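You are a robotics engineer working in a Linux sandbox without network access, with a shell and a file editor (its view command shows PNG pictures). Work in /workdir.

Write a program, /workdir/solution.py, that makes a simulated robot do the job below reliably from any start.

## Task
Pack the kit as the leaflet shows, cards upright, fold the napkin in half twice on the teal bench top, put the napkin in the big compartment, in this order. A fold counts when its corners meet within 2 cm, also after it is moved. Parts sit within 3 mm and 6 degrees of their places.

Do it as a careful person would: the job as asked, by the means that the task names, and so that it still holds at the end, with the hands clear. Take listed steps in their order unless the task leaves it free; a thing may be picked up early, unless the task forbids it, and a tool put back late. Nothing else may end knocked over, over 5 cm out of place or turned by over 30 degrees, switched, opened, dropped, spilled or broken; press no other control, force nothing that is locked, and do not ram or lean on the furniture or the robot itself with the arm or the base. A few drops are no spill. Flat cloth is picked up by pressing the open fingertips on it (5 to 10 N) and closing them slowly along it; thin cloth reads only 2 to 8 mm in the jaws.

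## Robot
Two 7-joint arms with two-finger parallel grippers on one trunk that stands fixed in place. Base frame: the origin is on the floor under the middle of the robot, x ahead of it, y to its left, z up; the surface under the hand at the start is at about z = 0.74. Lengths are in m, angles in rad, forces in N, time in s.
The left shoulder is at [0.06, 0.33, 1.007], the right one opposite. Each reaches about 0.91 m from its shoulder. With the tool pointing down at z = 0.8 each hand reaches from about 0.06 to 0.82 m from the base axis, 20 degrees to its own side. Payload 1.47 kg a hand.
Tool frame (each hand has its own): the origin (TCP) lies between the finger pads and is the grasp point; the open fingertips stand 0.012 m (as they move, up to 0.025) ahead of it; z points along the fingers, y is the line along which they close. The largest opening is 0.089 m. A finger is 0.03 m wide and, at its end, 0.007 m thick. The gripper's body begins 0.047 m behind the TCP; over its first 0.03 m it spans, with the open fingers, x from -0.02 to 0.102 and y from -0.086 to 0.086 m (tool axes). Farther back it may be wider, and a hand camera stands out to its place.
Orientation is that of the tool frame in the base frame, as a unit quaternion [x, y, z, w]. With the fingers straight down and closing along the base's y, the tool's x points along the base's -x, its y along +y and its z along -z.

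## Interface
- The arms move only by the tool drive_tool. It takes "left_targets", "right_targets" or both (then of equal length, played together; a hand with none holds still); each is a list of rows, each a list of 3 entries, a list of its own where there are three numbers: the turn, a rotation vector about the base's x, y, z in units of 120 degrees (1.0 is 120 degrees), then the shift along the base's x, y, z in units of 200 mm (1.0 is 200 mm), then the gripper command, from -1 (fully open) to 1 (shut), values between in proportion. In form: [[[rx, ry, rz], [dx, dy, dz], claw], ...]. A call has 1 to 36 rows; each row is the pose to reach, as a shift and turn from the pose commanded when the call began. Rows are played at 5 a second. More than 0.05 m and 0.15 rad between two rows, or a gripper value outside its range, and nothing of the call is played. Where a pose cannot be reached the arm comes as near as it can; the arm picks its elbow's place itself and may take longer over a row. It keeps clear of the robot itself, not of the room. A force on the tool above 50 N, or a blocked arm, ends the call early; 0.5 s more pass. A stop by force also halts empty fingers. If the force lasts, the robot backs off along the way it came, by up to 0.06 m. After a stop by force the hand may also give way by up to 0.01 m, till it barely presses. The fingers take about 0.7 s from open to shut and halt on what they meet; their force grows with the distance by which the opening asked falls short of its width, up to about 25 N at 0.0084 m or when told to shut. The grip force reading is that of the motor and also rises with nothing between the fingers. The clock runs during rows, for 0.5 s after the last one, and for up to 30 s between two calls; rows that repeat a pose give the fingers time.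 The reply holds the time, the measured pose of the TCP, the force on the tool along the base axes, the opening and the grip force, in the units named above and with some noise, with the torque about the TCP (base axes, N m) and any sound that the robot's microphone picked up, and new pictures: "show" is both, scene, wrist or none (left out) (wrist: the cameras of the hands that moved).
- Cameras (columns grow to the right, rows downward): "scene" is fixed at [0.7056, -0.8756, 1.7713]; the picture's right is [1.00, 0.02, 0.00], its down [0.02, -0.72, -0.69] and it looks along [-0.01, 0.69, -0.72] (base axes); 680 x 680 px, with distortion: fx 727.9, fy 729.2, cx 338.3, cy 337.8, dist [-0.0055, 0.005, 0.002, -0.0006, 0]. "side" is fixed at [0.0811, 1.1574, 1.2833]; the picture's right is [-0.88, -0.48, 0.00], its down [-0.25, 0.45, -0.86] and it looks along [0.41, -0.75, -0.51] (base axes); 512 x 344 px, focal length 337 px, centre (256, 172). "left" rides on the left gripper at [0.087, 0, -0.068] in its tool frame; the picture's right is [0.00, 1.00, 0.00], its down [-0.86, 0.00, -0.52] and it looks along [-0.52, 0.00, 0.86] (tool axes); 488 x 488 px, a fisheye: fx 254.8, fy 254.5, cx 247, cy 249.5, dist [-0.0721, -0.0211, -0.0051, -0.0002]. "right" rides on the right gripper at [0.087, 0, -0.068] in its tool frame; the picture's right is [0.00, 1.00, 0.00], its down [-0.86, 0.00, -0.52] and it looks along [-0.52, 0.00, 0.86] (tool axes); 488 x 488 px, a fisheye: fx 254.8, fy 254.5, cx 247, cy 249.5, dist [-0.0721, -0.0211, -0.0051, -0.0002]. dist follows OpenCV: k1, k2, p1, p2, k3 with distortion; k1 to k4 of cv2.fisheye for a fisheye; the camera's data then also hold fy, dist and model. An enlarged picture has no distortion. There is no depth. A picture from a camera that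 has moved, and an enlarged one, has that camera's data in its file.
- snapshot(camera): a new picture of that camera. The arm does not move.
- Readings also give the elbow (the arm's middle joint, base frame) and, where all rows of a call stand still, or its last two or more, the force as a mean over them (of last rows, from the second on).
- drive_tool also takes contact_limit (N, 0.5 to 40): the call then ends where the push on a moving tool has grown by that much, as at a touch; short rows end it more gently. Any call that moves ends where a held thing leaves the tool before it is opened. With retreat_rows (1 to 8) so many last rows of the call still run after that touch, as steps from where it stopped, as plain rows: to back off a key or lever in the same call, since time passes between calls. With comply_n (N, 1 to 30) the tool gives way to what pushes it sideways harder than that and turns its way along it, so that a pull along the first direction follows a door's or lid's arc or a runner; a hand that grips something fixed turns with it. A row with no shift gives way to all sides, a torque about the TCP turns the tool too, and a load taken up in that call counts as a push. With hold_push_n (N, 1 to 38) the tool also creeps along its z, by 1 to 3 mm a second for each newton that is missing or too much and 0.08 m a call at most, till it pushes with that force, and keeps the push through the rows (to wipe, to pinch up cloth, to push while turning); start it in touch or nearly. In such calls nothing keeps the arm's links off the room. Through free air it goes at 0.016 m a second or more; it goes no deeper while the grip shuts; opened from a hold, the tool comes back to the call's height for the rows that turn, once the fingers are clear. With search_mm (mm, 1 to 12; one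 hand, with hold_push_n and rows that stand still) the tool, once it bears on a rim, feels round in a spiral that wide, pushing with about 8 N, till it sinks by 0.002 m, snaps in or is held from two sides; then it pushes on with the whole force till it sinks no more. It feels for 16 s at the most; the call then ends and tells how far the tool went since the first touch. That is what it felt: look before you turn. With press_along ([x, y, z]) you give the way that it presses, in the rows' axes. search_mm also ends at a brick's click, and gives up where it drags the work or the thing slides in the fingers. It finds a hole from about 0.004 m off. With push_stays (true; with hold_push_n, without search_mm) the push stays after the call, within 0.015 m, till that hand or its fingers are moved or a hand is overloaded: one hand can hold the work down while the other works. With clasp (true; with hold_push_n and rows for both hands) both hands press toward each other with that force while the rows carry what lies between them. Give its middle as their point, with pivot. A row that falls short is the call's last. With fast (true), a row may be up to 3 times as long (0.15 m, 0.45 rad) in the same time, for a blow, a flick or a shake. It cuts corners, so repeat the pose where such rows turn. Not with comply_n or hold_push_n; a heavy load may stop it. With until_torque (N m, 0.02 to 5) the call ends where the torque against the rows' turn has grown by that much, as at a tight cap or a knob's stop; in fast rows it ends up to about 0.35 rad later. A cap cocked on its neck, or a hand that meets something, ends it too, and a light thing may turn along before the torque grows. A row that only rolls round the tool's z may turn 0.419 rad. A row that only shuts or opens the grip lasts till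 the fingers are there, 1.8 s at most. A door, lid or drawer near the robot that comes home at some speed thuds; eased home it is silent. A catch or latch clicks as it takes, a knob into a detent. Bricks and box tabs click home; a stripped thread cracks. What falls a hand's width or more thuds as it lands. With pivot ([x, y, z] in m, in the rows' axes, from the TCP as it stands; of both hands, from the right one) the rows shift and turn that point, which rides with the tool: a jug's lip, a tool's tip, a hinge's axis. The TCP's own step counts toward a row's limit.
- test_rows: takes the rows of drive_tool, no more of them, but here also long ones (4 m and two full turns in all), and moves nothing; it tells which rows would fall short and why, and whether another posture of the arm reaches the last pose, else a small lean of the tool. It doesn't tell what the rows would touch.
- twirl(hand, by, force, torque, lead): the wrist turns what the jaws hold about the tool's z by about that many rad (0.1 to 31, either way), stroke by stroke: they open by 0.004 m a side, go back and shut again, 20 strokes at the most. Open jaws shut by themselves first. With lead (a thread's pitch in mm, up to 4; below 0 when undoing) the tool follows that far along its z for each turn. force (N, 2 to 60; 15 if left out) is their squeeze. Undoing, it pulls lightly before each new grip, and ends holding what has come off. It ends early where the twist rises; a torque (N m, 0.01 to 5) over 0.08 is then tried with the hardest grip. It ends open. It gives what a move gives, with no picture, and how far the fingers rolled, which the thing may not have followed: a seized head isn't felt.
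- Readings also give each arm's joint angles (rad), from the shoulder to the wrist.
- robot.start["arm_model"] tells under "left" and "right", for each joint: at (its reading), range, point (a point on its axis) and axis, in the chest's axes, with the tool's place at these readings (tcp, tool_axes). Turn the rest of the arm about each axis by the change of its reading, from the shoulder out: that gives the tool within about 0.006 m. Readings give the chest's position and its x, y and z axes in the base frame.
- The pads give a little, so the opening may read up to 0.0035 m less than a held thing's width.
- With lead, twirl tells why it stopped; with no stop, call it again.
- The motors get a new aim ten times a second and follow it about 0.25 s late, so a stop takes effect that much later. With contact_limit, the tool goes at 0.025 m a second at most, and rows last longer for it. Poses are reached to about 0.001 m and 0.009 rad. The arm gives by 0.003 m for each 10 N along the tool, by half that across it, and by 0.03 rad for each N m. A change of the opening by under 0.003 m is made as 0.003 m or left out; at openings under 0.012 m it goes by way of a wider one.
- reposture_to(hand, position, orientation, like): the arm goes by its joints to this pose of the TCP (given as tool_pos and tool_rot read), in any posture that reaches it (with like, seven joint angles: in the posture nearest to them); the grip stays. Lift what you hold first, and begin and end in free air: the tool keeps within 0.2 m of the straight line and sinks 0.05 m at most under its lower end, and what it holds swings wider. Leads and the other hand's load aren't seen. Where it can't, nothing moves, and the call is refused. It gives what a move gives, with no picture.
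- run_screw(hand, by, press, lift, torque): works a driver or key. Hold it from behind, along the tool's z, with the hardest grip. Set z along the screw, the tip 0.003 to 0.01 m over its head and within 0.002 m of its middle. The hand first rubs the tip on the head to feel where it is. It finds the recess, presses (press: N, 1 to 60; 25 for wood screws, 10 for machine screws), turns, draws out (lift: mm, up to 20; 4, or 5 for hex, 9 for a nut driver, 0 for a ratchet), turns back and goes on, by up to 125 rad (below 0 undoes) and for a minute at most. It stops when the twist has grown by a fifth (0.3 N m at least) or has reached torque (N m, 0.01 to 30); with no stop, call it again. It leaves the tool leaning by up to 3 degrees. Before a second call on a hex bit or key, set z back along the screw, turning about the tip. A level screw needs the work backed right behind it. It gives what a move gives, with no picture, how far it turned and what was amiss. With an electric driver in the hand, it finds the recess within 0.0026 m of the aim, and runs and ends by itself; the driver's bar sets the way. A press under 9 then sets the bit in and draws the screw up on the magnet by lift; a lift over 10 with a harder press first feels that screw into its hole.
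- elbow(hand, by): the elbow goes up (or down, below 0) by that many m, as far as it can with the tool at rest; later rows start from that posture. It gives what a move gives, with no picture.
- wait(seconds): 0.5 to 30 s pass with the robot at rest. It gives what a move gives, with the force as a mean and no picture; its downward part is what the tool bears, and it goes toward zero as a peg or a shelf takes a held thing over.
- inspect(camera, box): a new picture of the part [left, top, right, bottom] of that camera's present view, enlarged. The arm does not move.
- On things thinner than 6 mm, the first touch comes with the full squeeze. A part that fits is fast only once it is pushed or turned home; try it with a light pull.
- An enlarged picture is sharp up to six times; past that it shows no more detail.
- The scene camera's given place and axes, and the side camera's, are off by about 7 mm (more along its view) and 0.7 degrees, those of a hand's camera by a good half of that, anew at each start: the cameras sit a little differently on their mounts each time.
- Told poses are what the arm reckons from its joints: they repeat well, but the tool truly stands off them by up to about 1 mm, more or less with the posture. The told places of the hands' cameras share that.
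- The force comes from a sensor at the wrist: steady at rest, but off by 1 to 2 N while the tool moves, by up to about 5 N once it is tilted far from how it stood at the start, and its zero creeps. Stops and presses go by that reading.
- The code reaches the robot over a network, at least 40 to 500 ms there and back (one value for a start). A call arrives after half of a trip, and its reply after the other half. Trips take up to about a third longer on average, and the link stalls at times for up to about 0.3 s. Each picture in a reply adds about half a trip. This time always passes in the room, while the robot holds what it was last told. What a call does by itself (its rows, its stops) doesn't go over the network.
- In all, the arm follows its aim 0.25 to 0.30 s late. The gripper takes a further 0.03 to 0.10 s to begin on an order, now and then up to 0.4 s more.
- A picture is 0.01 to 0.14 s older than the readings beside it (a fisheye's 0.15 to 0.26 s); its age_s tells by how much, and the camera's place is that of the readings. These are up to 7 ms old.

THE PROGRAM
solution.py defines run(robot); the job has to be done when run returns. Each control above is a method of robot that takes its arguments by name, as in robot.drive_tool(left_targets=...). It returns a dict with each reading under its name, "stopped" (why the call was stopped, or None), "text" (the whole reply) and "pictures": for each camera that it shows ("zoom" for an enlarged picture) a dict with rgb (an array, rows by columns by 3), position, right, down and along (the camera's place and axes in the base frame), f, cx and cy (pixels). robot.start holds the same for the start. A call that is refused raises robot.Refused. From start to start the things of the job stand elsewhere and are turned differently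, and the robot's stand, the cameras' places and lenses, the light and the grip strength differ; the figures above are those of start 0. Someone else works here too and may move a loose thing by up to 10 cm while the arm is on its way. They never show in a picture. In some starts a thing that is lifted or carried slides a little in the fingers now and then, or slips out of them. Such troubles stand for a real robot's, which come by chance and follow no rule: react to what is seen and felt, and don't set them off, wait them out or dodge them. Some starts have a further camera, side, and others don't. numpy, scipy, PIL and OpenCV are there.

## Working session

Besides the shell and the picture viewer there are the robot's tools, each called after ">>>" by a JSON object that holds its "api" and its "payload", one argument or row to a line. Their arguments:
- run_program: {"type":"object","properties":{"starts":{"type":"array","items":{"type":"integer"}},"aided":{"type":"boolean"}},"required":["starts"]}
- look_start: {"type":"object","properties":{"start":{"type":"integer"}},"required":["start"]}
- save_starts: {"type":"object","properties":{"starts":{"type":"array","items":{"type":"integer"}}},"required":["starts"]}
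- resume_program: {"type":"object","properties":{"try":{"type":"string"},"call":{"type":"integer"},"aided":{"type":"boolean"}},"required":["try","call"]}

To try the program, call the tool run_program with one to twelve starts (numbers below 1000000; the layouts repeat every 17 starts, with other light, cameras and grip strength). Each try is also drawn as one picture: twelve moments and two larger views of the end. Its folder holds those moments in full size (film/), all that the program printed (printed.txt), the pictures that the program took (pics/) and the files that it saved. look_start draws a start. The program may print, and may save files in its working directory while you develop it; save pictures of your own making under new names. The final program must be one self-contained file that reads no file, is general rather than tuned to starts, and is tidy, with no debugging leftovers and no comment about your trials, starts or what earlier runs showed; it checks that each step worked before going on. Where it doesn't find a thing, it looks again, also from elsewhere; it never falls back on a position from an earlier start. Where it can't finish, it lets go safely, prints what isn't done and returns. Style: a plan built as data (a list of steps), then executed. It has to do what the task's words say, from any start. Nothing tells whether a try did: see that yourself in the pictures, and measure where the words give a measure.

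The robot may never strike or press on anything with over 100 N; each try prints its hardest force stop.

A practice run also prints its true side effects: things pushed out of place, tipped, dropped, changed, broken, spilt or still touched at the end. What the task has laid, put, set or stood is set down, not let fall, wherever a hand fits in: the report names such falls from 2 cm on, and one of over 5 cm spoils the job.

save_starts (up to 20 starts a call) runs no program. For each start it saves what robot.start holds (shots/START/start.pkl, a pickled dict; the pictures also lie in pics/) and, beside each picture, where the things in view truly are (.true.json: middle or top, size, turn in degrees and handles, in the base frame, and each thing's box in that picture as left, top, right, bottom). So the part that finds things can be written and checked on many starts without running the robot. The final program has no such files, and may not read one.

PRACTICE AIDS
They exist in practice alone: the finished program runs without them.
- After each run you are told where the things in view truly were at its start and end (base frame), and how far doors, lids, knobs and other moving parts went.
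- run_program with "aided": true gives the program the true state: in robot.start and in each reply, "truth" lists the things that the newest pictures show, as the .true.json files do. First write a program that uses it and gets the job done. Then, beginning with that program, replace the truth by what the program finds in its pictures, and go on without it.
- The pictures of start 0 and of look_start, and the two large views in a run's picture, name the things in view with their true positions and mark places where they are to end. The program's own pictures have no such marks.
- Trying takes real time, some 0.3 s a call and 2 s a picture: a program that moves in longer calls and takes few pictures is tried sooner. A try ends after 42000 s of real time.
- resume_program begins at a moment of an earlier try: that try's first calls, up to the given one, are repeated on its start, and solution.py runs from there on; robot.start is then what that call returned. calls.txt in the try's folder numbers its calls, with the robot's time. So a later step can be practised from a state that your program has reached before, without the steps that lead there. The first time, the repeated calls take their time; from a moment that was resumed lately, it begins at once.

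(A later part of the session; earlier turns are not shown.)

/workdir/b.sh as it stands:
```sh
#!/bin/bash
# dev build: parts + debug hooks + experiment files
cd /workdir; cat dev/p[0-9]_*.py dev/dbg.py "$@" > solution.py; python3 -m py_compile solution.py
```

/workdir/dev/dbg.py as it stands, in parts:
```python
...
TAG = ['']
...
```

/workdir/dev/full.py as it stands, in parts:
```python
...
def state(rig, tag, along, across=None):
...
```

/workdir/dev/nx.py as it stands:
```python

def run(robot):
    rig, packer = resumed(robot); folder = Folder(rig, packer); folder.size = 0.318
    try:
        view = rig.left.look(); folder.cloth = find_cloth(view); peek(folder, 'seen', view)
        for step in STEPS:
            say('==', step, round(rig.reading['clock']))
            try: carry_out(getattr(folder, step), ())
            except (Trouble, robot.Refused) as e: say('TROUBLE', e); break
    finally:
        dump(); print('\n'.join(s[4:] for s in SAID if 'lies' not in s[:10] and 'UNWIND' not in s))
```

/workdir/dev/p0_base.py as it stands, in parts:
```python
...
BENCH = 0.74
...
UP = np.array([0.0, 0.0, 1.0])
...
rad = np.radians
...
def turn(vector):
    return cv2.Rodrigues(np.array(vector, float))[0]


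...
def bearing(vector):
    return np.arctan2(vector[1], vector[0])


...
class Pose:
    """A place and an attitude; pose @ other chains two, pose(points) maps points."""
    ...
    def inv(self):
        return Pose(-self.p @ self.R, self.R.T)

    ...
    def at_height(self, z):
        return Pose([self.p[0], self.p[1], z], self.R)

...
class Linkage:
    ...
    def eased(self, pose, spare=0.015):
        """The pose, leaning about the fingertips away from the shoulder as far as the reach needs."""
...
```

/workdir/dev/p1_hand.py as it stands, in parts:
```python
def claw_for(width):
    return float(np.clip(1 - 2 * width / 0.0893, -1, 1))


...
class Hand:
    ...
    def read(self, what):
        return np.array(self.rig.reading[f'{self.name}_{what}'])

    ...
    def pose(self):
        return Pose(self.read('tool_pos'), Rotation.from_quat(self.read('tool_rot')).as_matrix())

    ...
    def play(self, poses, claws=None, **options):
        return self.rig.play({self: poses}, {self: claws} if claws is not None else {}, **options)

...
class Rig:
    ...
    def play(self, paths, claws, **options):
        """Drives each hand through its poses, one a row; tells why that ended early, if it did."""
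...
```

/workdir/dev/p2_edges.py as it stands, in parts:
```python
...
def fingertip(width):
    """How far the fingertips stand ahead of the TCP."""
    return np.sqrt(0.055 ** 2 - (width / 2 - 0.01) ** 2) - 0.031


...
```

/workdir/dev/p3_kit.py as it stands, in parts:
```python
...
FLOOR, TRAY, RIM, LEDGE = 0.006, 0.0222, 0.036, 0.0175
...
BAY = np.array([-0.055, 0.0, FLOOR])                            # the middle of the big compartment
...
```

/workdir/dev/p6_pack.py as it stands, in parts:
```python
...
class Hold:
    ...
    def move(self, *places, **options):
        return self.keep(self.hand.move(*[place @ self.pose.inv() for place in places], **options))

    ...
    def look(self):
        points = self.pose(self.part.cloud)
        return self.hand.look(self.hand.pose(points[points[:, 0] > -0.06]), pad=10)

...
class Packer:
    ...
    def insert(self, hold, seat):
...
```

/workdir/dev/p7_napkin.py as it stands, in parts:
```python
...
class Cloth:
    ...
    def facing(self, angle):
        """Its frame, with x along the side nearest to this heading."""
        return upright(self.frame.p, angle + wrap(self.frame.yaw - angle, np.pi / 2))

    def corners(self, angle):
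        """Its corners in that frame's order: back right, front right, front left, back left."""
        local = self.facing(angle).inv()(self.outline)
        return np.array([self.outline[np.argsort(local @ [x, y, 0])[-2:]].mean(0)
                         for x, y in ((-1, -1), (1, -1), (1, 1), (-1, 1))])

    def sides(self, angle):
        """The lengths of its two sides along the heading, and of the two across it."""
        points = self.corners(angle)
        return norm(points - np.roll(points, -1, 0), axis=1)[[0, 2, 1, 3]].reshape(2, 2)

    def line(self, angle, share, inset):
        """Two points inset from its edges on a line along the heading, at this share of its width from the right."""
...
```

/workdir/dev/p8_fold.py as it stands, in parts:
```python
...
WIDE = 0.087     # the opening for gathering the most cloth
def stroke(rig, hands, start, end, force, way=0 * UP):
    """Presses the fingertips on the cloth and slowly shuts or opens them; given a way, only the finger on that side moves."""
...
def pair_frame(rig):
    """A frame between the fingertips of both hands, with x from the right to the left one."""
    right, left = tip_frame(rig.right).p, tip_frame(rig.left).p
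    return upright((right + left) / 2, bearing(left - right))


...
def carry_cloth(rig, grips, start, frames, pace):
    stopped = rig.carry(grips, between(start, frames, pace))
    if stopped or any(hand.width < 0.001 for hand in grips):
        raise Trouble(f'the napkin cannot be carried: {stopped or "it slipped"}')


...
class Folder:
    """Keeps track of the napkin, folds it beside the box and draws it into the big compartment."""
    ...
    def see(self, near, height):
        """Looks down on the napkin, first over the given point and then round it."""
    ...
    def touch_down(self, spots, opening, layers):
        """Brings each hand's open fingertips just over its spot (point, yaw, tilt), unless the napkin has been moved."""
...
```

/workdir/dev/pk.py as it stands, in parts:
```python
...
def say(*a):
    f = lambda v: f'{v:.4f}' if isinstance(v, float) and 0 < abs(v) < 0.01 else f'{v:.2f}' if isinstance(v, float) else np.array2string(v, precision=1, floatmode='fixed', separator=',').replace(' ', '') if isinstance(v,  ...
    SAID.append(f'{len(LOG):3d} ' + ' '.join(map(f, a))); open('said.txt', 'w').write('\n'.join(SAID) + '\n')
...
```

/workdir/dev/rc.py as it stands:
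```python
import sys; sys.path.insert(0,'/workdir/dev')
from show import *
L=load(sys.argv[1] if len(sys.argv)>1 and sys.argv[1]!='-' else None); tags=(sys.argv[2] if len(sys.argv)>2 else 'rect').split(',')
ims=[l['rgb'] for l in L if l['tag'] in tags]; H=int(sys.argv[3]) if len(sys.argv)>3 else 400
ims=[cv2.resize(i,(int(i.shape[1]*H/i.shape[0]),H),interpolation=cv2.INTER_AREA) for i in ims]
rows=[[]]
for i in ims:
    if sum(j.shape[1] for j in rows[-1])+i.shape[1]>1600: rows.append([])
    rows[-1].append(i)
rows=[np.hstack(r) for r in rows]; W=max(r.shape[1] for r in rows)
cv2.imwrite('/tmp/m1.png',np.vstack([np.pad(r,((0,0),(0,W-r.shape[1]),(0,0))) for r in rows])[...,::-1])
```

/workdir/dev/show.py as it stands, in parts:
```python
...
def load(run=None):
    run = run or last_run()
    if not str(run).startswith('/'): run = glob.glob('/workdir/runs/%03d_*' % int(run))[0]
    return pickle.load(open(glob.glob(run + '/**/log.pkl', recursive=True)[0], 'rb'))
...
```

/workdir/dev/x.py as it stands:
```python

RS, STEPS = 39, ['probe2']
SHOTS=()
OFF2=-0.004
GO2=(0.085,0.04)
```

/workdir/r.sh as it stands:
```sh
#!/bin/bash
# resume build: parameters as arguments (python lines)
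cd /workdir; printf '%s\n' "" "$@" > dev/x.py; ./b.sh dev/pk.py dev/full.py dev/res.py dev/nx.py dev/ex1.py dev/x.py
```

>>> {"api": "resume_program", "payload": {
  "try": "066_start39",
  "call": 442,
  "aided": true
}}

```text
start 39: the program ran to its end; ended at 762 s after 43 calls; force stops 0; side effects: none; picture: runs/069_start39/film.png
truly, at the start (base frame, m): gift box middle [0.574, -0.039, 0.758], turned -84.0 degrees; dill seed jar middle [0.405, -0.261, 0.773], turned 38.0 degrees; mustard seed jar middle [0.468, -0.295, 0.773], turned 16.0 degrees; chilli flake jar middle [0.883, -0.318, 0.773], turned -31.0 degrees; peppercorn jar middle [0.678, -0.428, 0.773], turned 133.0 degrees; garlic bulb middle [0.609, -0.289, 0.766], turned -140.0 degrees; salt pot middle [0.714, -0.364, 0.769], turned -67.0 degrees; vinegar bottle middle [0.514, -0.371, 0.793], turned 132.0 degrees; wooden tamper middle [0.534, -0.297, 0.785], turned -97.0 degrees; box divider middle [0.569, -0.213, 0.767], turned 2.0 degrees; gift card middle [0.739, -0.208, 0.773], turned 2.0 degrees; kit price ticket middle [0.818, -0.291, 0.769], turned -69.0 degrees; napkin middle [0.607, 0.343, 0.742], its own corners [[0.428, 0.467, 0.741], [0.483, 0.167, 0.741], [0.787, 0.216, 0.741], [0.729, 0.525, 0.741]], 92% lying open; teal bench top top [0.613, 0.09, 0.74], turned -90.0 degrees; big compartment top [0.518, -0.044, 0.746], turned -84.0 degrees; cup tread middle [0.488, -0.81, 0.746], turned -90.0 degrees
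truly, at the end (base frame, m): gift box middle [0.574, -0.039, 0.758], turned -84.0 degrees; dill seed jar middle [0.654, 0.048, 0.779], turned 74.0 degrees; mustard seed jar middle [0.66, -0.003, 0.779], turned 32.0 degrees; chilli flake jar middle [0.665, -0.057, 0.779], turned 35.0 degrees; peppercorn jar middle [0.671, -0.109, 0.779], turned 159.0 degrees; garlic bulb middle [0.709, 0.054, 0.772], turned -154.0 degrees; salt pot middle [0.714, 0.002, 0.775], turned -52.0 degrees; vinegar bottle middle [0.72, -0.051, 0.799], turned 158.0 degrees; wooden tamper middle [0.726, -0.104, 0.791], turned -52.0 degrees; box divider middle [0.629, -0.033, 0.769], turned 96.0 degrees; gift card middle [0.399, -0.021, 0.773], turned 96.0 degrees; kit price ticket middle [0.407, -0.114, 0.769], turned -84.0 degrees; napkin middle [0.452, 0.211, 0.744], its own corners [[0.386, 0.296, 0.741], [0.379, 0.287, 0.743], [0.377, 0.285, 0.743], [0.382, 0.292, 0.741]], 24% lying open; teal bench top top [0.613, 0.09, 0.74], turned -90.0 degrees; big compartment top [0.518, -0.045, 0.746], turned -84.0 degrees; cup tread middle [0.488, -0.81, 0.746], turned -90.0 degrees
seen STRIP lower-top A [-6,0] B [-4,0]
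== probe2 683
 stroke None [(0.0166, 1.2, 12.1), (0.0134, 1.3, 11.5)] 713.90
half lower out A [-2,-1] B [4,0] len [244] [(0.0166, 1.2), (0.0134, 1.3)]
open lower out A [-2,-1] B [5,1] len [250] [(0.0547, 1.0), (0.0557, 0.6)]
 stroke None [(0.0157, 1.1, 11.4), (0.0157, 1.2, 10.5)] 722.30
half lower out A [-1,0] B [5,1] len [210] [(0.0157, 1.1), (0.0157, 1.2)]
open lower out A [-2,-1] B [4,0] len [212] [(0.0499, 1.1), (0.0496, 1.3)]
 stroke None [(0.0115, 26.6, 8.6), (0.0077, 25.1, 11.5)] 731.30
half lower out A [-1,-1] B [4,0] len [173] [(0.0115, 26.6), (0.0077, 25.1)]
hang SQUARE along [8,4,2] across [-3,6,10] MAX 19 0.07 737
laid SQUARE along [2,-2,-7] across [-2,5,9] MAX 14 0.20 741
laid lower out A [-6,-1] B [3,-1] len [11] [(0.0051, 8.2), (0.0067, 23.2)]
seen SQUARE along [2,-3,-7] across [-2,5,9] MAX 14 0.24 762
sides [142.0,142.1,162.4,156.4]
```

```bash
cd /workdir; python3 dev/rc.py - p,rect 380
```

```text
(no output)
```

View /tmp/m1.png

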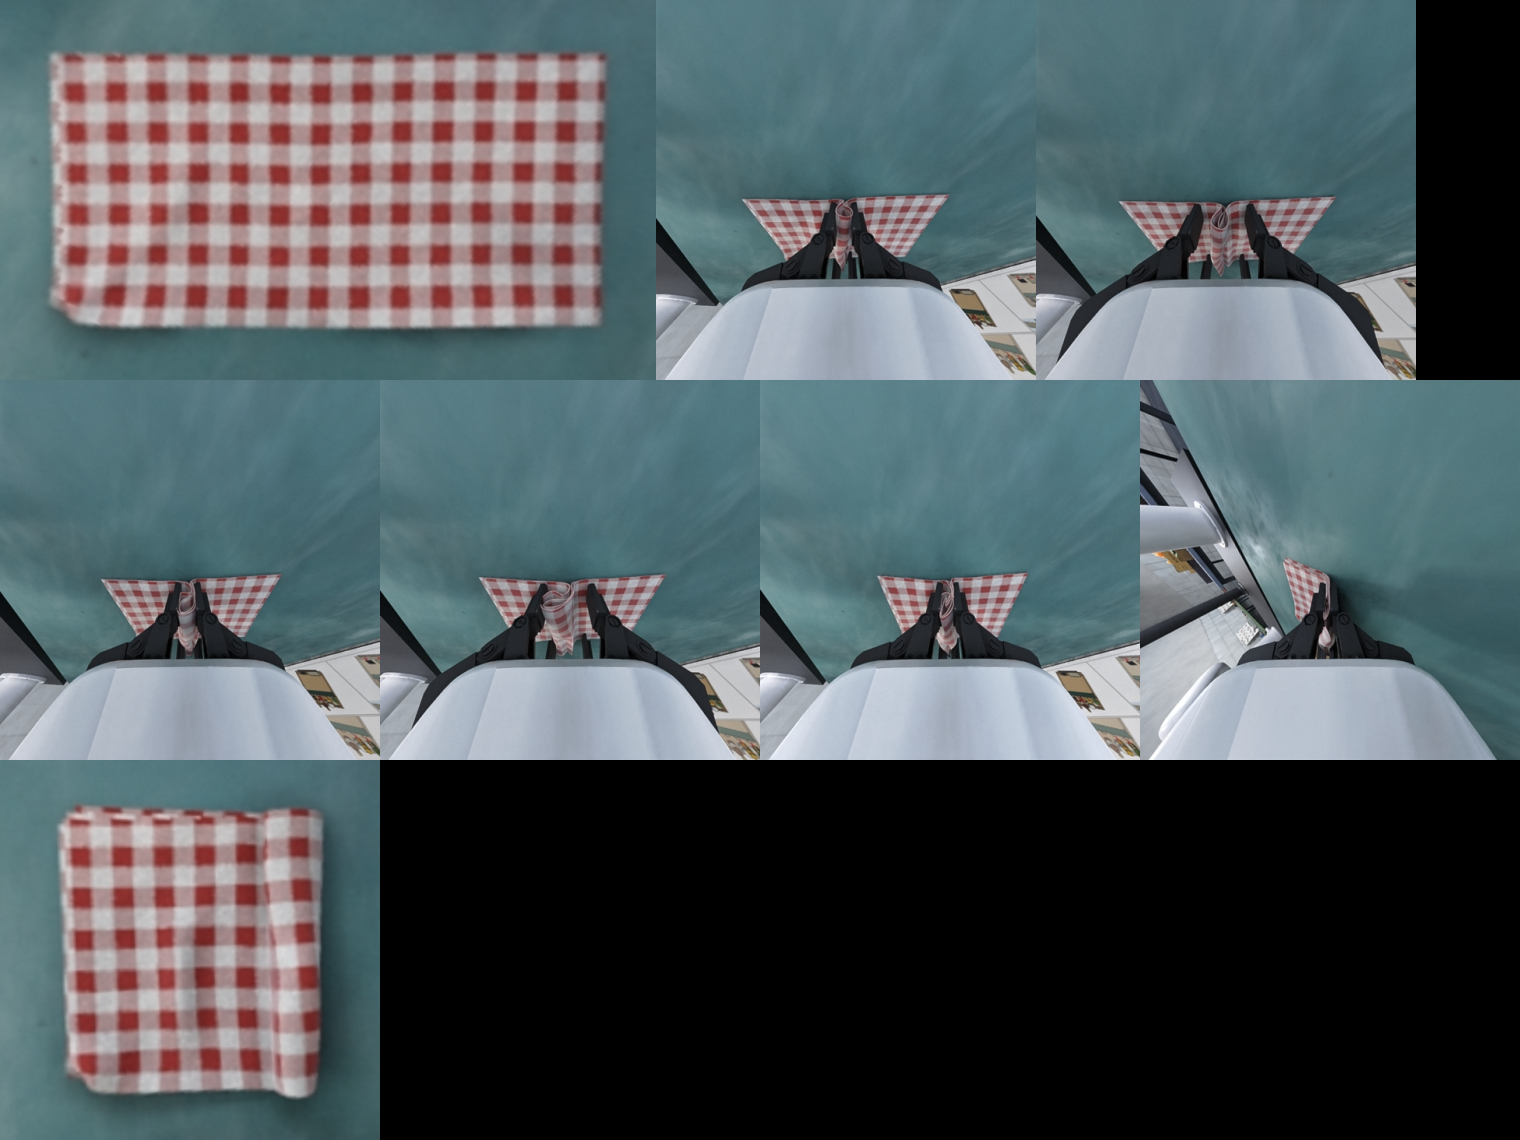

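```bash
cd /workdir
./r.sh "RS, STEPS = 39, ['probe2']" "SHOTS=()" "OFF2=-0.004" "GO2=(0.085,0.04)" "STROKES=((WIDE, 0.016), (0.05, 0.016), (0.034, 0))"
```

```text
(no output)
```

>>> {"api": "resume_program", "payload": {
  "try": "066_start39",
  "call": 442,
  "aided": true
}}

```text
start 39: the program ran to its end; ended at 768 s after 43 calls; force stops 0; side effects: none; picture: runs/070_start39/film.png
truly, at the start (base frame, m): gift box middle [0.574, -0.039, 0.758], turned -84.0 degrees; dill seed jar middle [0.405, -0.261, 0.773], turned 38.0 degrees; mustard seed jar middle [0.468, -0.295, 0.773], turned 16.0 degrees; chilli flake jar middle [0.883, -0.318, 0.773], turned -31.0 degrees; peppercorn jar middle [0.678, -0.428, 0.773], turned 133.0 degrees; garlic bulb middle [0.609, -0.289, 0.766], turned -140.0 degrees; salt pot middle [0.714, -0.364, 0.769], turned -67.0 degrees; vinegar bottle middle [0.514, -0.371, 0.793], turned 132.0 degrees; wooden tamper middle [0.534, -0.297, 0.785], turned -97.0 degrees; box divider middle [0.569, -0.213, 0.767], turned 2.0 degrees; gift card middle [0.739, -0.208, 0.773], turned 2.0 degrees; kit price ticket middle [0.818, -0.291, 0.769], turned -69.0 degrees; napkin middle [0.607, 0.343, 0.742], its own corners [[0.428, 0.467, 0.741], [0.483, 0.167, 0.741], [0.787, 0.216, 0.741], [0.729, 0.525, 0.741]], 92% lying open; teal bench top top [0.613, 0.09, 0.74], turned -90.0 degrees; big compartment top [0.518, -0.044, 0.746], turned -84.0 degrees; cup tread middle [0.488, -0.81, 0.746], turned -90.0 degrees
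truly, at the end (base frame, m): gift box middle [0.574, -0.039, 0.758], turned -84.0 degrees; dill seed jar middle [0.654, 0.048, 0.779], turned 74.0 degrees; mustard seed jar middle [0.66, -0.003, 0.779], turned 32.0 degrees; chilli flake jar middle [0.665, -0.057, 0.779], turned 35.0 degrees; peppercorn jar middle [0.671, -0.109, 0.779], turned 159.0 degrees; garlic bulb middle [0.709, 0.054, 0.772], turned -154.0 degrees; salt pot middle [0.714, 0.002, 0.775], turned -52.0 degrees; vinegar bottle middle [0.72, -0.051, 0.799], turned 158.0 degrees; wooden tamper middle [0.726, -0.104, 0.791], turned -52.0 degrees; box divider middle [0.629, -0.033, 0.769], turned 96.0 degrees; gift card middle [0.399, -0.021, 0.773], turned 96.0 degrees; kit price ticket middle [0.407, -0.114, 0.769], turned -84.0 degrees; napkin middle [0.444, 0.212, 0.743], its own corners [[0.374, 0.296, 0.741], [0.38, 0.292, 0.745], [0.368, 0.286, 0.742], [0.371, 0.296, 0.741]], 25% lying open; teal bench top top [0.613, 0.09, 0.74], turned -90.0 degrees; big compartment top [0.518, -0.045, 0.746], turned -84.0 degrees; cup tread middle [0.488, -0.81, 0.746], turned -90.0 degrees
seen STRIP lower-top A [-6,0] B [-4,0]
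== probe2 683
 stroke None [(0.0163, 1.3, 9.3), (0.0134, 1.6, 11.4)] 715.70
half lower out A [-5,-1] B [4,1] len [247] [(0.0163, 1.3), (0.0134, 1.6)]
open lower out A [-4,0] B [5,1] len [250] [(0.0506, 0.4), (0.0499, 1.5)]
 stroke None [(0.016, 0.9, 10.6), (0.016, 2.1, 11.3)] 723.90
half lower out A [-3,-1] B [4,1] len [214] [(0.016, 0.9), (0.016, 2.1)]
open lower out A [-1,-2] B [4,0] len [218] [(0.0339, 0.2), (0.0339, 0.7)]
 stroke None [(0.0051, 19.3, 12.1), (0.0032, 10.9, 11.1)] 735.90
half lower out A [-1,-1] B [10,-2] len [192] [(0.0051, 19.3), (0.0032, 10.9)]
hang SQUARE along [14,11,10] across [-5,8,11] MAX 23 0.07 742
laid SQUARE along [12,9,7] across [-6,4,4] MAX 14 0.22 746
laid lower out A [-2,0] B [13,1] len [-4] [(0.0048, 17.9), (0.0032, 11.1)]
seen SQUARE along [12,9,6] across [-6,4,4] MAX 14 0.25 767
sides [150.5,145.8,157.5,154.6]
```

```bash
cd /workdir; cat > dev/rc2.py <<'E'
import sys; sys.path.insert(0,'/workdir/dev')
from show import *
L=load(sys.argv[1] if len(sys.argv)>1 and sys.argv[1]!='-' else None); H=int(sys.argv[2]) if len(sys.argv)>2 else 300; skip=int(sys.argv[3]) if len(sys.argv)>3 else 1
def crop(l):
    i=l['rgb']; n=i.shape[0]
    return i[int(n*.42):int(n*.8), int(n*.31):int(n*.69)] if l['tag']=='p' else i
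ims=[crop(l) for l in L if l['tag'] in ('p','rect','z')][skip:]
ims=[cv2.resize(i,(int(i.shape[1]*H/i.shape[0]),H),interpolation=cv2.INTER_AREA) for i in ims]
rows=[[]]
for i in ims:
    if sum(j.shape[1] for j in rows[-1])+i.shape[1]>1300: rows.append([])
    rows[-1].append(i)
rows=[np.hstack(r) for r in rows]; W=max(r.shape[1] for r in rows)
cv2.imwrite('/tmp/m1.png',np.vstack([np.pad(r,((0,0),(0,W-r.shape[1]),(0,0))) for r in rows])[...,::-1])
E
python3 dev/rc2.py - 320
```

```text
(no output)
```

View /tmp/m1.png

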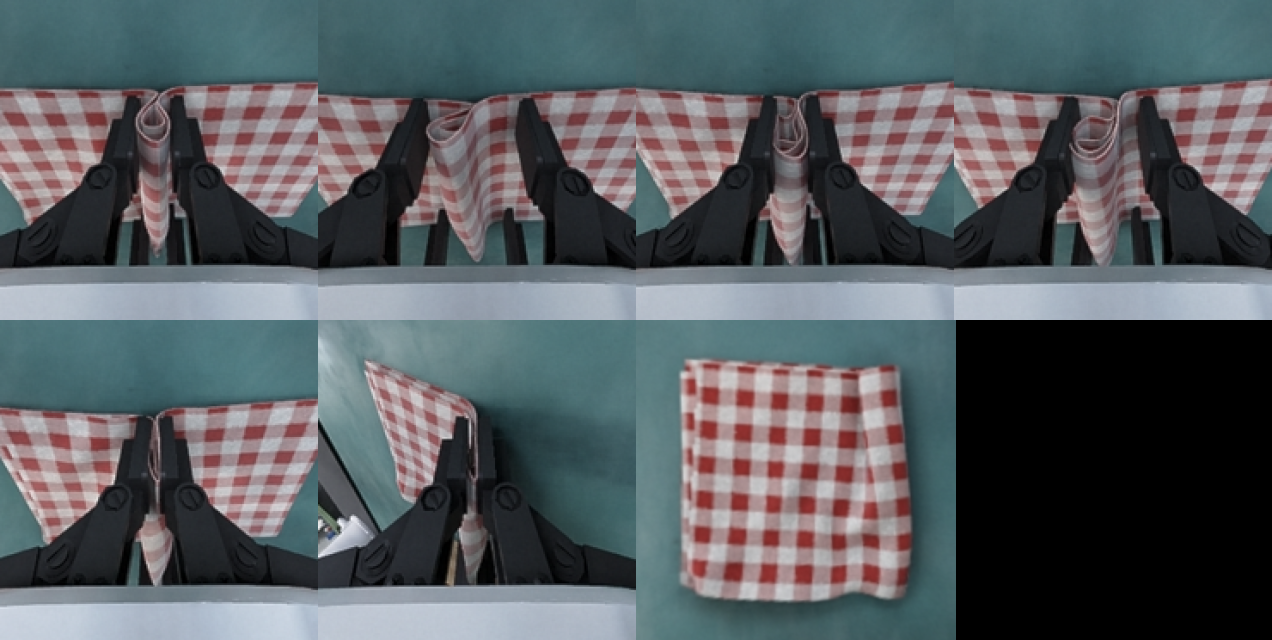

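```bash
cd /workdir; tail -2 runs/070_start39/calls.txt
cat >> dev/ex1.py <<'E'

def reopen(rig, hands, opening, way=0 * UP):
    poses, claws = {}, {}
    for hand in hands:
        width, lift = hand.width, fingertip(opening) - fingertip(hand.width)
        shift = (opening - width) / 2 * way
        steps = [(0.006, 0, width), (0.007, 1, opening), (0.007, 1, opening), (0.007, 1, opening), (lift + 0.003, 1, opening), (lift + 0.001, 1, opening)]
        poses[hand] = [hand.pose + (z * UP + s * shift) for z, s, _ in steps]; claws[hand] = [claw_for(w) for _, _, w in steps]
    rig.play(poses, claws)
def snap(rig, tag, way):
    h = rig.left; TAG[0] = 'p'; h.look(h.pose(corners([0.01, -0.03, -0.045], [0.02, 0.03, 0.02])), pad=10); TAG[0] = ''
    state(rig, tag, -UP if tag == 'hang' else -way, np.cross(UP, way))
def stow2(self):
    rig, box = self.rig, self.packer.box
    way = self.cloth.facing(0).R[:, 0]
    hems = self.cloth.line(0, 0.12, 0)[0], self.cloth.line(0, 0.88, 0)[0]
    right, left = (hem + (TAB + WIDE / 2) * way for hem in hems)
    yaw = bearing(left - right)
    self.touch_down({rig.right: (right, yaw + np.pi, -rad(2)), rig.left: (left, yaw, 0.0)}, WIDE, 4)
    stroke(rig, rig.hands, WIDE, 0, 12, way)
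    snap(rig, 'pinched', way)
    for _ in range(2):
        amiss = [hand for hand in rig.hands if hand.width > 0.0075]
        if not amiss: break
        reopen(rig, amiss, 0.024, way)
        stroke(rig, amiss, 0.024, 0, 12, way)
        snap(rig, 'again', way)
    start = pair_frame(rig)
    grips = {hand: start.inv() @ hand.pose for hand in rig.hands}
    def frame(x, z, roll): return box @ Pose([x, 0.005, FLOOR + z], turn([0, -rad(roll), 0]) @ turn([0, 0, np.pi / 2]))
    carry_cloth(rig, grips, start, [start.at_height(BENCH + 0.115), frame(-0.04, 0.11, 0)], 0.03)
    snap(rig, 'hang', box.R[:, 0])
    say('widths', [h.width for h in rig.hands])
    last = frame(-0.04, 0.11, 0)
    for leg in PATH:
        frames = [frame(*f) for f in leg]
        carry_cloth(rig, grips, last, frames, 0.018); last = frames[-1]
        snap(rig, 'leg', box.R[:, 0])
    stroke(rig, rig.hands, 0, WIDE, 7, box.R[:, 0])
    snap(rig, 'spread', box.R[:, 0])
    rig.move({hand: [hand.arm.eased(hand.pose + 0.1 * UP)] for hand in rig.hands})
    self.level = FLOOR
    self.see(box(BAY), 0.26)
    say('sides', self.cloth.sides(0).ravel() * 1000)
Folder.stow2 = stow2
TAB = 0.022
PATH = [[(-0.04, 0.066, 10), (-0.095, 0.032, 0), (-0.122, 0.028, -25)], [(-0.112, 0.011, -20), (-0.109, 0.006, 0)]]
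E
./r.sh "RS, STEPS = 39, ['stow2']" "SHOTS=()"
```

```text
484 767.2 s drive_tool
485 767.4 s snapshot
```

>>> {"api": "resume_program", "payload": {
  "try": "070_start39",
  "call": 485,
  "aided": true
}}

```text
start 39: the program ran to its end; ended at 842 s after 44 calls; force stops 0; side effects: none; picture: runs/071_start39/film.png
truly, at the start (base frame, m): gift box middle [0.574, -0.039, 0.758], turned -84.0 degrees; dill seed jar middle [0.405, -0.261, 0.773], turned 38.0 degrees; mustard seed jar middle [0.468, -0.295, 0.773], turned 16.0 degrees; chilli flake jar middle [0.883, -0.318, 0.773], turned -31.0 degrees; peppercorn jar middle [0.678, -0.428, 0.773], turned 133.0 degrees; garlic bulb middle [0.609, -0.289, 0.766], turned -140.0 degrees; salt pot middle [0.714, -0.364, 0.769], turned -67.0 degrees; vinegar bottle middle [0.514, -0.371, 0.793], turned 132.0 degrees; wooden tamper middle [0.534, -0.297, 0.785], turned -97.0 degrees; box divider middle [0.569, -0.213, 0.767], turned 2.0 degrees; gift card middle [0.739, -0.208, 0.773], turned 2.0 degrees; kit price ticket middle [0.818, -0.291, 0.769], turned -69.0 degrees; napkin middle [0.607, 0.343, 0.742], its own corners [[0.428, 0.467, 0.741], [0.483, 0.167, 0.741], [0.787, 0.216, 0.741], [0.729, 0.525, 0.741]], 92% lying open; teal bench top top [0.613, 0.09, 0.74], turned -90.0 degrees; big compartment top [0.518, -0.044, 0.746], turned -84.0 degrees; cup tread middle [0.488, -0.81, 0.746], turned -90.0 degrees
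truly, at the end (base frame, m): gift box middle [0.574, -0.039, 0.758], turned -84.0 degrees; dill seed jar middle [0.654, 0.048, 0.779], turned 74.0 degrees; mustard seed jar middle [0.66, -0.003, 0.779], turned 32.0 degrees; chilli flake jar middle [0.665, -0.057, 0.779], turned 35.0 degrees; peppercorn jar middle [0.671, -0.109, 0.779], turned 159.0 degrees; garlic bulb middle [0.709, 0.054, 0.772], turned -154.0 degrees; salt pot middle [0.714, 0.002, 0.775], turned -52.0 degrees; vinegar bottle middle [0.721, -0.051, 0.799], turned 158.0 degrees; wooden tamper middle [0.726, -0.104, 0.791], turned -52.0 degrees; box divider middle [0.629, -0.033, 0.769], turned 96.0 degrees; gift card middle [0.399, -0.021, 0.773], turned 96.0 degrees; kit price ticket middle [0.409, -0.114, 0.769], turned -84.0 degrees; napkin middle [0.506, -0.052, 0.754], its own corners [[0.487, 0.017, 0.747], [0.448, 0.025, 0.748], [0.436, 0.019, 0.747], [0.437, 0.021, 0.747]], 22% lying open; teal bench top top [0.613, 0.09, 0.74], turned -90.0 degrees; big compartment top [0.518, -0.045, 0.746], turned -84.0 degrees; divider rack middle [0.624, -0.212, 0.748], turned 2.0 degrees
seen SQUARE along [12,9,6] across [-6,4,4] MAX 14 0.25 767
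== stow2 767
 stroke None [(0.0102, 25.1, 13.0), (0.0048, 17.3, 12.5)] 794.80
pinched SQUARE along [15,12,9] across [-5,3,4] MAX 16 0.13 795
 stroke None [(0.0102, 26.5, 14.2)] 801.20
again SQUARE along [14,12,11] across [-6,2,3] MAX 15 0.14 801
 stroke None [(0.0102, 27.2, 14.0)] 807.10
again SQUARE along [15,13,12] across [-7,1,2] MAX 17 0.13 807
hang SQUARE along [14,14,17] across [-4,3,4] MAX 18 0.07 812
widths [0.0051, 0.0038]
leg SQUARE along [9,6,-9] across [-4,3,4] MAX 21 0.12 815
leg SQUARE along [14,12,-19] across [-6,-4,-7] MAX 33 0.13 818
 stroke None [(0.087, 2.7, 7.5), (0.088, 3.1, 6.5)] 823.50
spread SQUARE along [12,11,-37] across [-4,-3,-11] MAX 50 0.22 824
seen SQUARE along [11,11,-40] across [-7,-5,-4] MAX 51 0.22 842
sides [128.8,143.4,153.7,141.0]
```

```bash
cd /workdir; python3 dev/rc2.py - 320
```

```text
(no output)
```

View /tmp/m1.png

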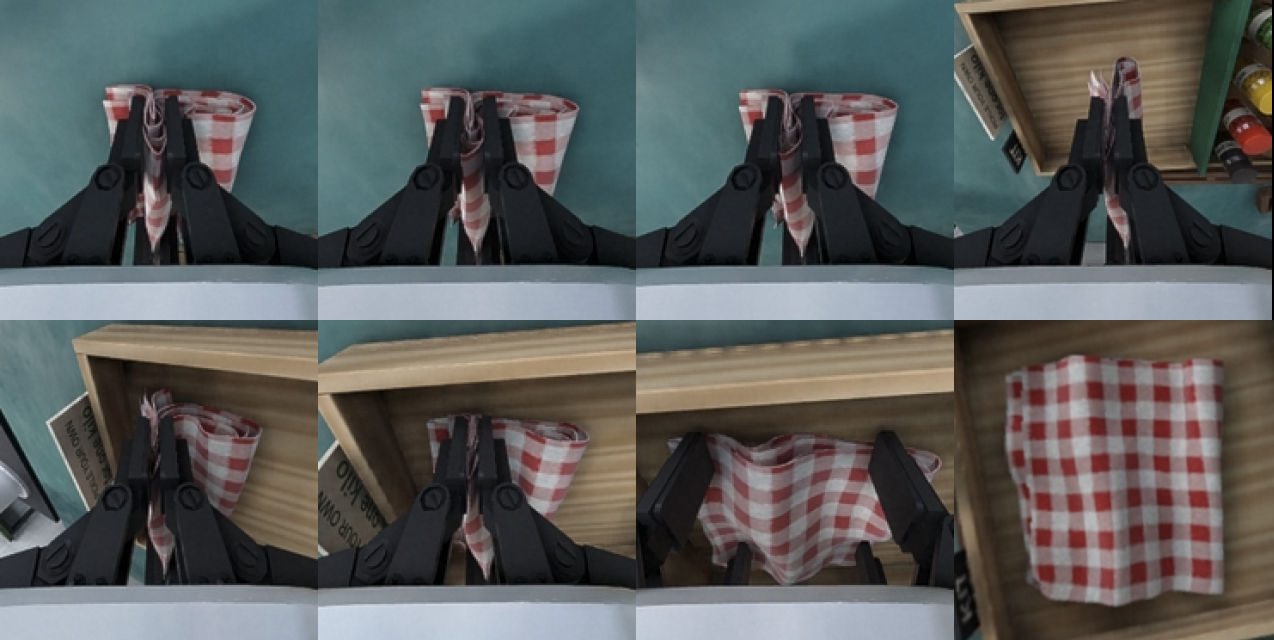

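```bash
cd /workdir
python3 - <<'E'
p='/workdir/dev/ex1.py'; s=open(p).read()
a=s.index("    for _ in range(2):\n        amiss"); b=s.index("    start = pair_frame(rig)")
s=s[:a]+"    rig.move({hand: [hand.pose + 0.005 * UP] for hand in rig.hands}, hold=3)\n    snap(rig, 'lifted', way)\n"+s[b:]
a=s.index("def stow2"); s=s[:a]+s[a:].replace("WIDE","W3")
s+="W3=WIDE\n"
open(p,'w').write(s)
E
./r.sh "RS, STEPS = 39, ['stow2']" "SHOTS=()" "TAB, W3 = 0.014, 0.08" "PATH = [[(-0.04, 0.075, 15), (-0.1, 0.036, 15), (-0.135, 0.033, -20)], [(-0.118, 0.012, -20), (-0.113, 0.006, 0)]]"
```

```text
(no output)
```

>>> {"api": "resume_program", "payload": {
  "try": "070_start39",
  "call": 485,
  "aided": true
}}

```text
start 39: the program ran to its end; ended at 835 s after 40 calls; force stops 0; side effects: none; picture: runs/072_start39/film.png
truly, at the start (base frame, m): gift box middle [0.574, -0.039, 0.758], turned -84.0 degrees; dill seed jar middle [0.405, -0.261, 0.773], turned 38.0 degrees; mustard seed jar middle [0.468, -0.295, 0.773], turned 16.0 degrees; chilli flake jar middle [0.883, -0.318, 0.773], turned -31.0 degrees; peppercorn jar middle [0.678, -0.428, 0.773], turned 133.0 degrees; garlic bulb middle [0.609, -0.289, 0.766], turned -140.0 degrees; salt pot middle [0.714, -0.364, 0.769], turned -67.0 degrees; vinegar bottle middle [0.514, -0.371, 0.793], turned 132.0 degrees; wooden tamper middle [0.534, -0.297, 0.785], turned -97.0 degrees; box divider middle [0.569, -0.213, 0.767], turned 2.0 degrees; gift card middle [0.739, -0.208, 0.773], turned 2.0 degrees; kit price ticket middle [0.818, -0.291, 0.769], turned -69.0 degrees; napkin middle [0.607, 0.343, 0.742], its own corners [[0.428, 0.467, 0.741], [0.483, 0.167, 0.741], [0.787, 0.216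, 0.741], [0.729, 0.525, 0.741]], 92% lying open; teal bench top top [0.613, 0.09, 0.74], turned -90.0 degrees; big compartment top [0.518, -0.044, 0.746], turned -84.0 degrees; cup tread middle [0.488, -0.81, 0.746], turned -90.0 degrees
truly, at the end (base frame, m): gift box middle [0.574, -0.039, 0.758], turned -84.0 degrees; dill seed jar middle [0.654, 0.048, 0.779], turned 74.0 degrees; mustard seed jar middle [0.66, -0.003, 0.779], turned 32.0 degrees; chilli flake jar middle [0.665, -0.057, 0.779], turned 35.0 degrees; peppercorn jar middle [0.671, -0.109, 0.779], turned 159.0 degrees; garlic bulb middle [0.709, 0.054, 0.772], turned -154.0 degrees; salt pot middle [0.714, 0.002, 0.775], turned -52.0 degrees; vinegar bottle middle [0.721, -0.051, 0.799], turned 158.0 degrees; wooden tamper middle [0.726, -0.104, 0.791], turned -52.0 degrees; box divider middle [0.629, -0.033, 0.769], turned 96.0 degrees; gift card middle [0.399, -0.021, 0.773], turned 96.0 degrees; kit price ticket middle [0.409, -0.114, 0.769], turned -84.0 degrees; napkin middle [0.49, -0.05, 0.755], its own corners [[0.453, 0.028, 0.747], [0.439, 0.022, 0.75], [0.428, 0.01, 0.747], [0.429, 0.024, 0.747]], 18% lying open; teal bench top top [0.613, 0.09, 0.74], turned -90.0 degrees; big compartment top [0.518, -0.045, 0.746], turned -84.0 degrees; divider rack middle [0.624, -0.212, 0.748], turned 2.0 degrees
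seen SQUARE along [12,9,6] across [-6,4,4] MAX 14 0.25 767
== stow2 767
 stroke None [(0.0099, 26.8, 13.5), (0.0058, 21.3, 12.3)] 796.20
pinched SQUARE along [14,12,9] across [-7,2,2] MAX 16 0.15 796
lifted SQUARE along [14,11,9] across [-7,2,3] MAX 16 0.15 798
hang SQUARE along [12,18,19] across [-12,1,5] MAX 20 0.08 802
widths [0.0099, 0.0051]
leg SQUARE along [6,3,-19] across [-12,0,5] MAX 32 0.13 807
leg SQUARE along [14,14,-5] across [-10,3,6] MAX 24 0.12 810
 stroke None [(0.0803, 3.0, 7.0), (0.08, 1.3, 5.7)] 815.60
spread SQUARE along [14,12,-11] across [-10,3,5] MAX 29 0.18 816
seen SQUARE along [12,10,-14] across [-11,3,5] MAX 31 0.18 834
sides [98.3,117.1,147.8,150.3]
```

```bash
cd /workdir; python3 dev/rc2.py - 320
```

```text
(no output)
```

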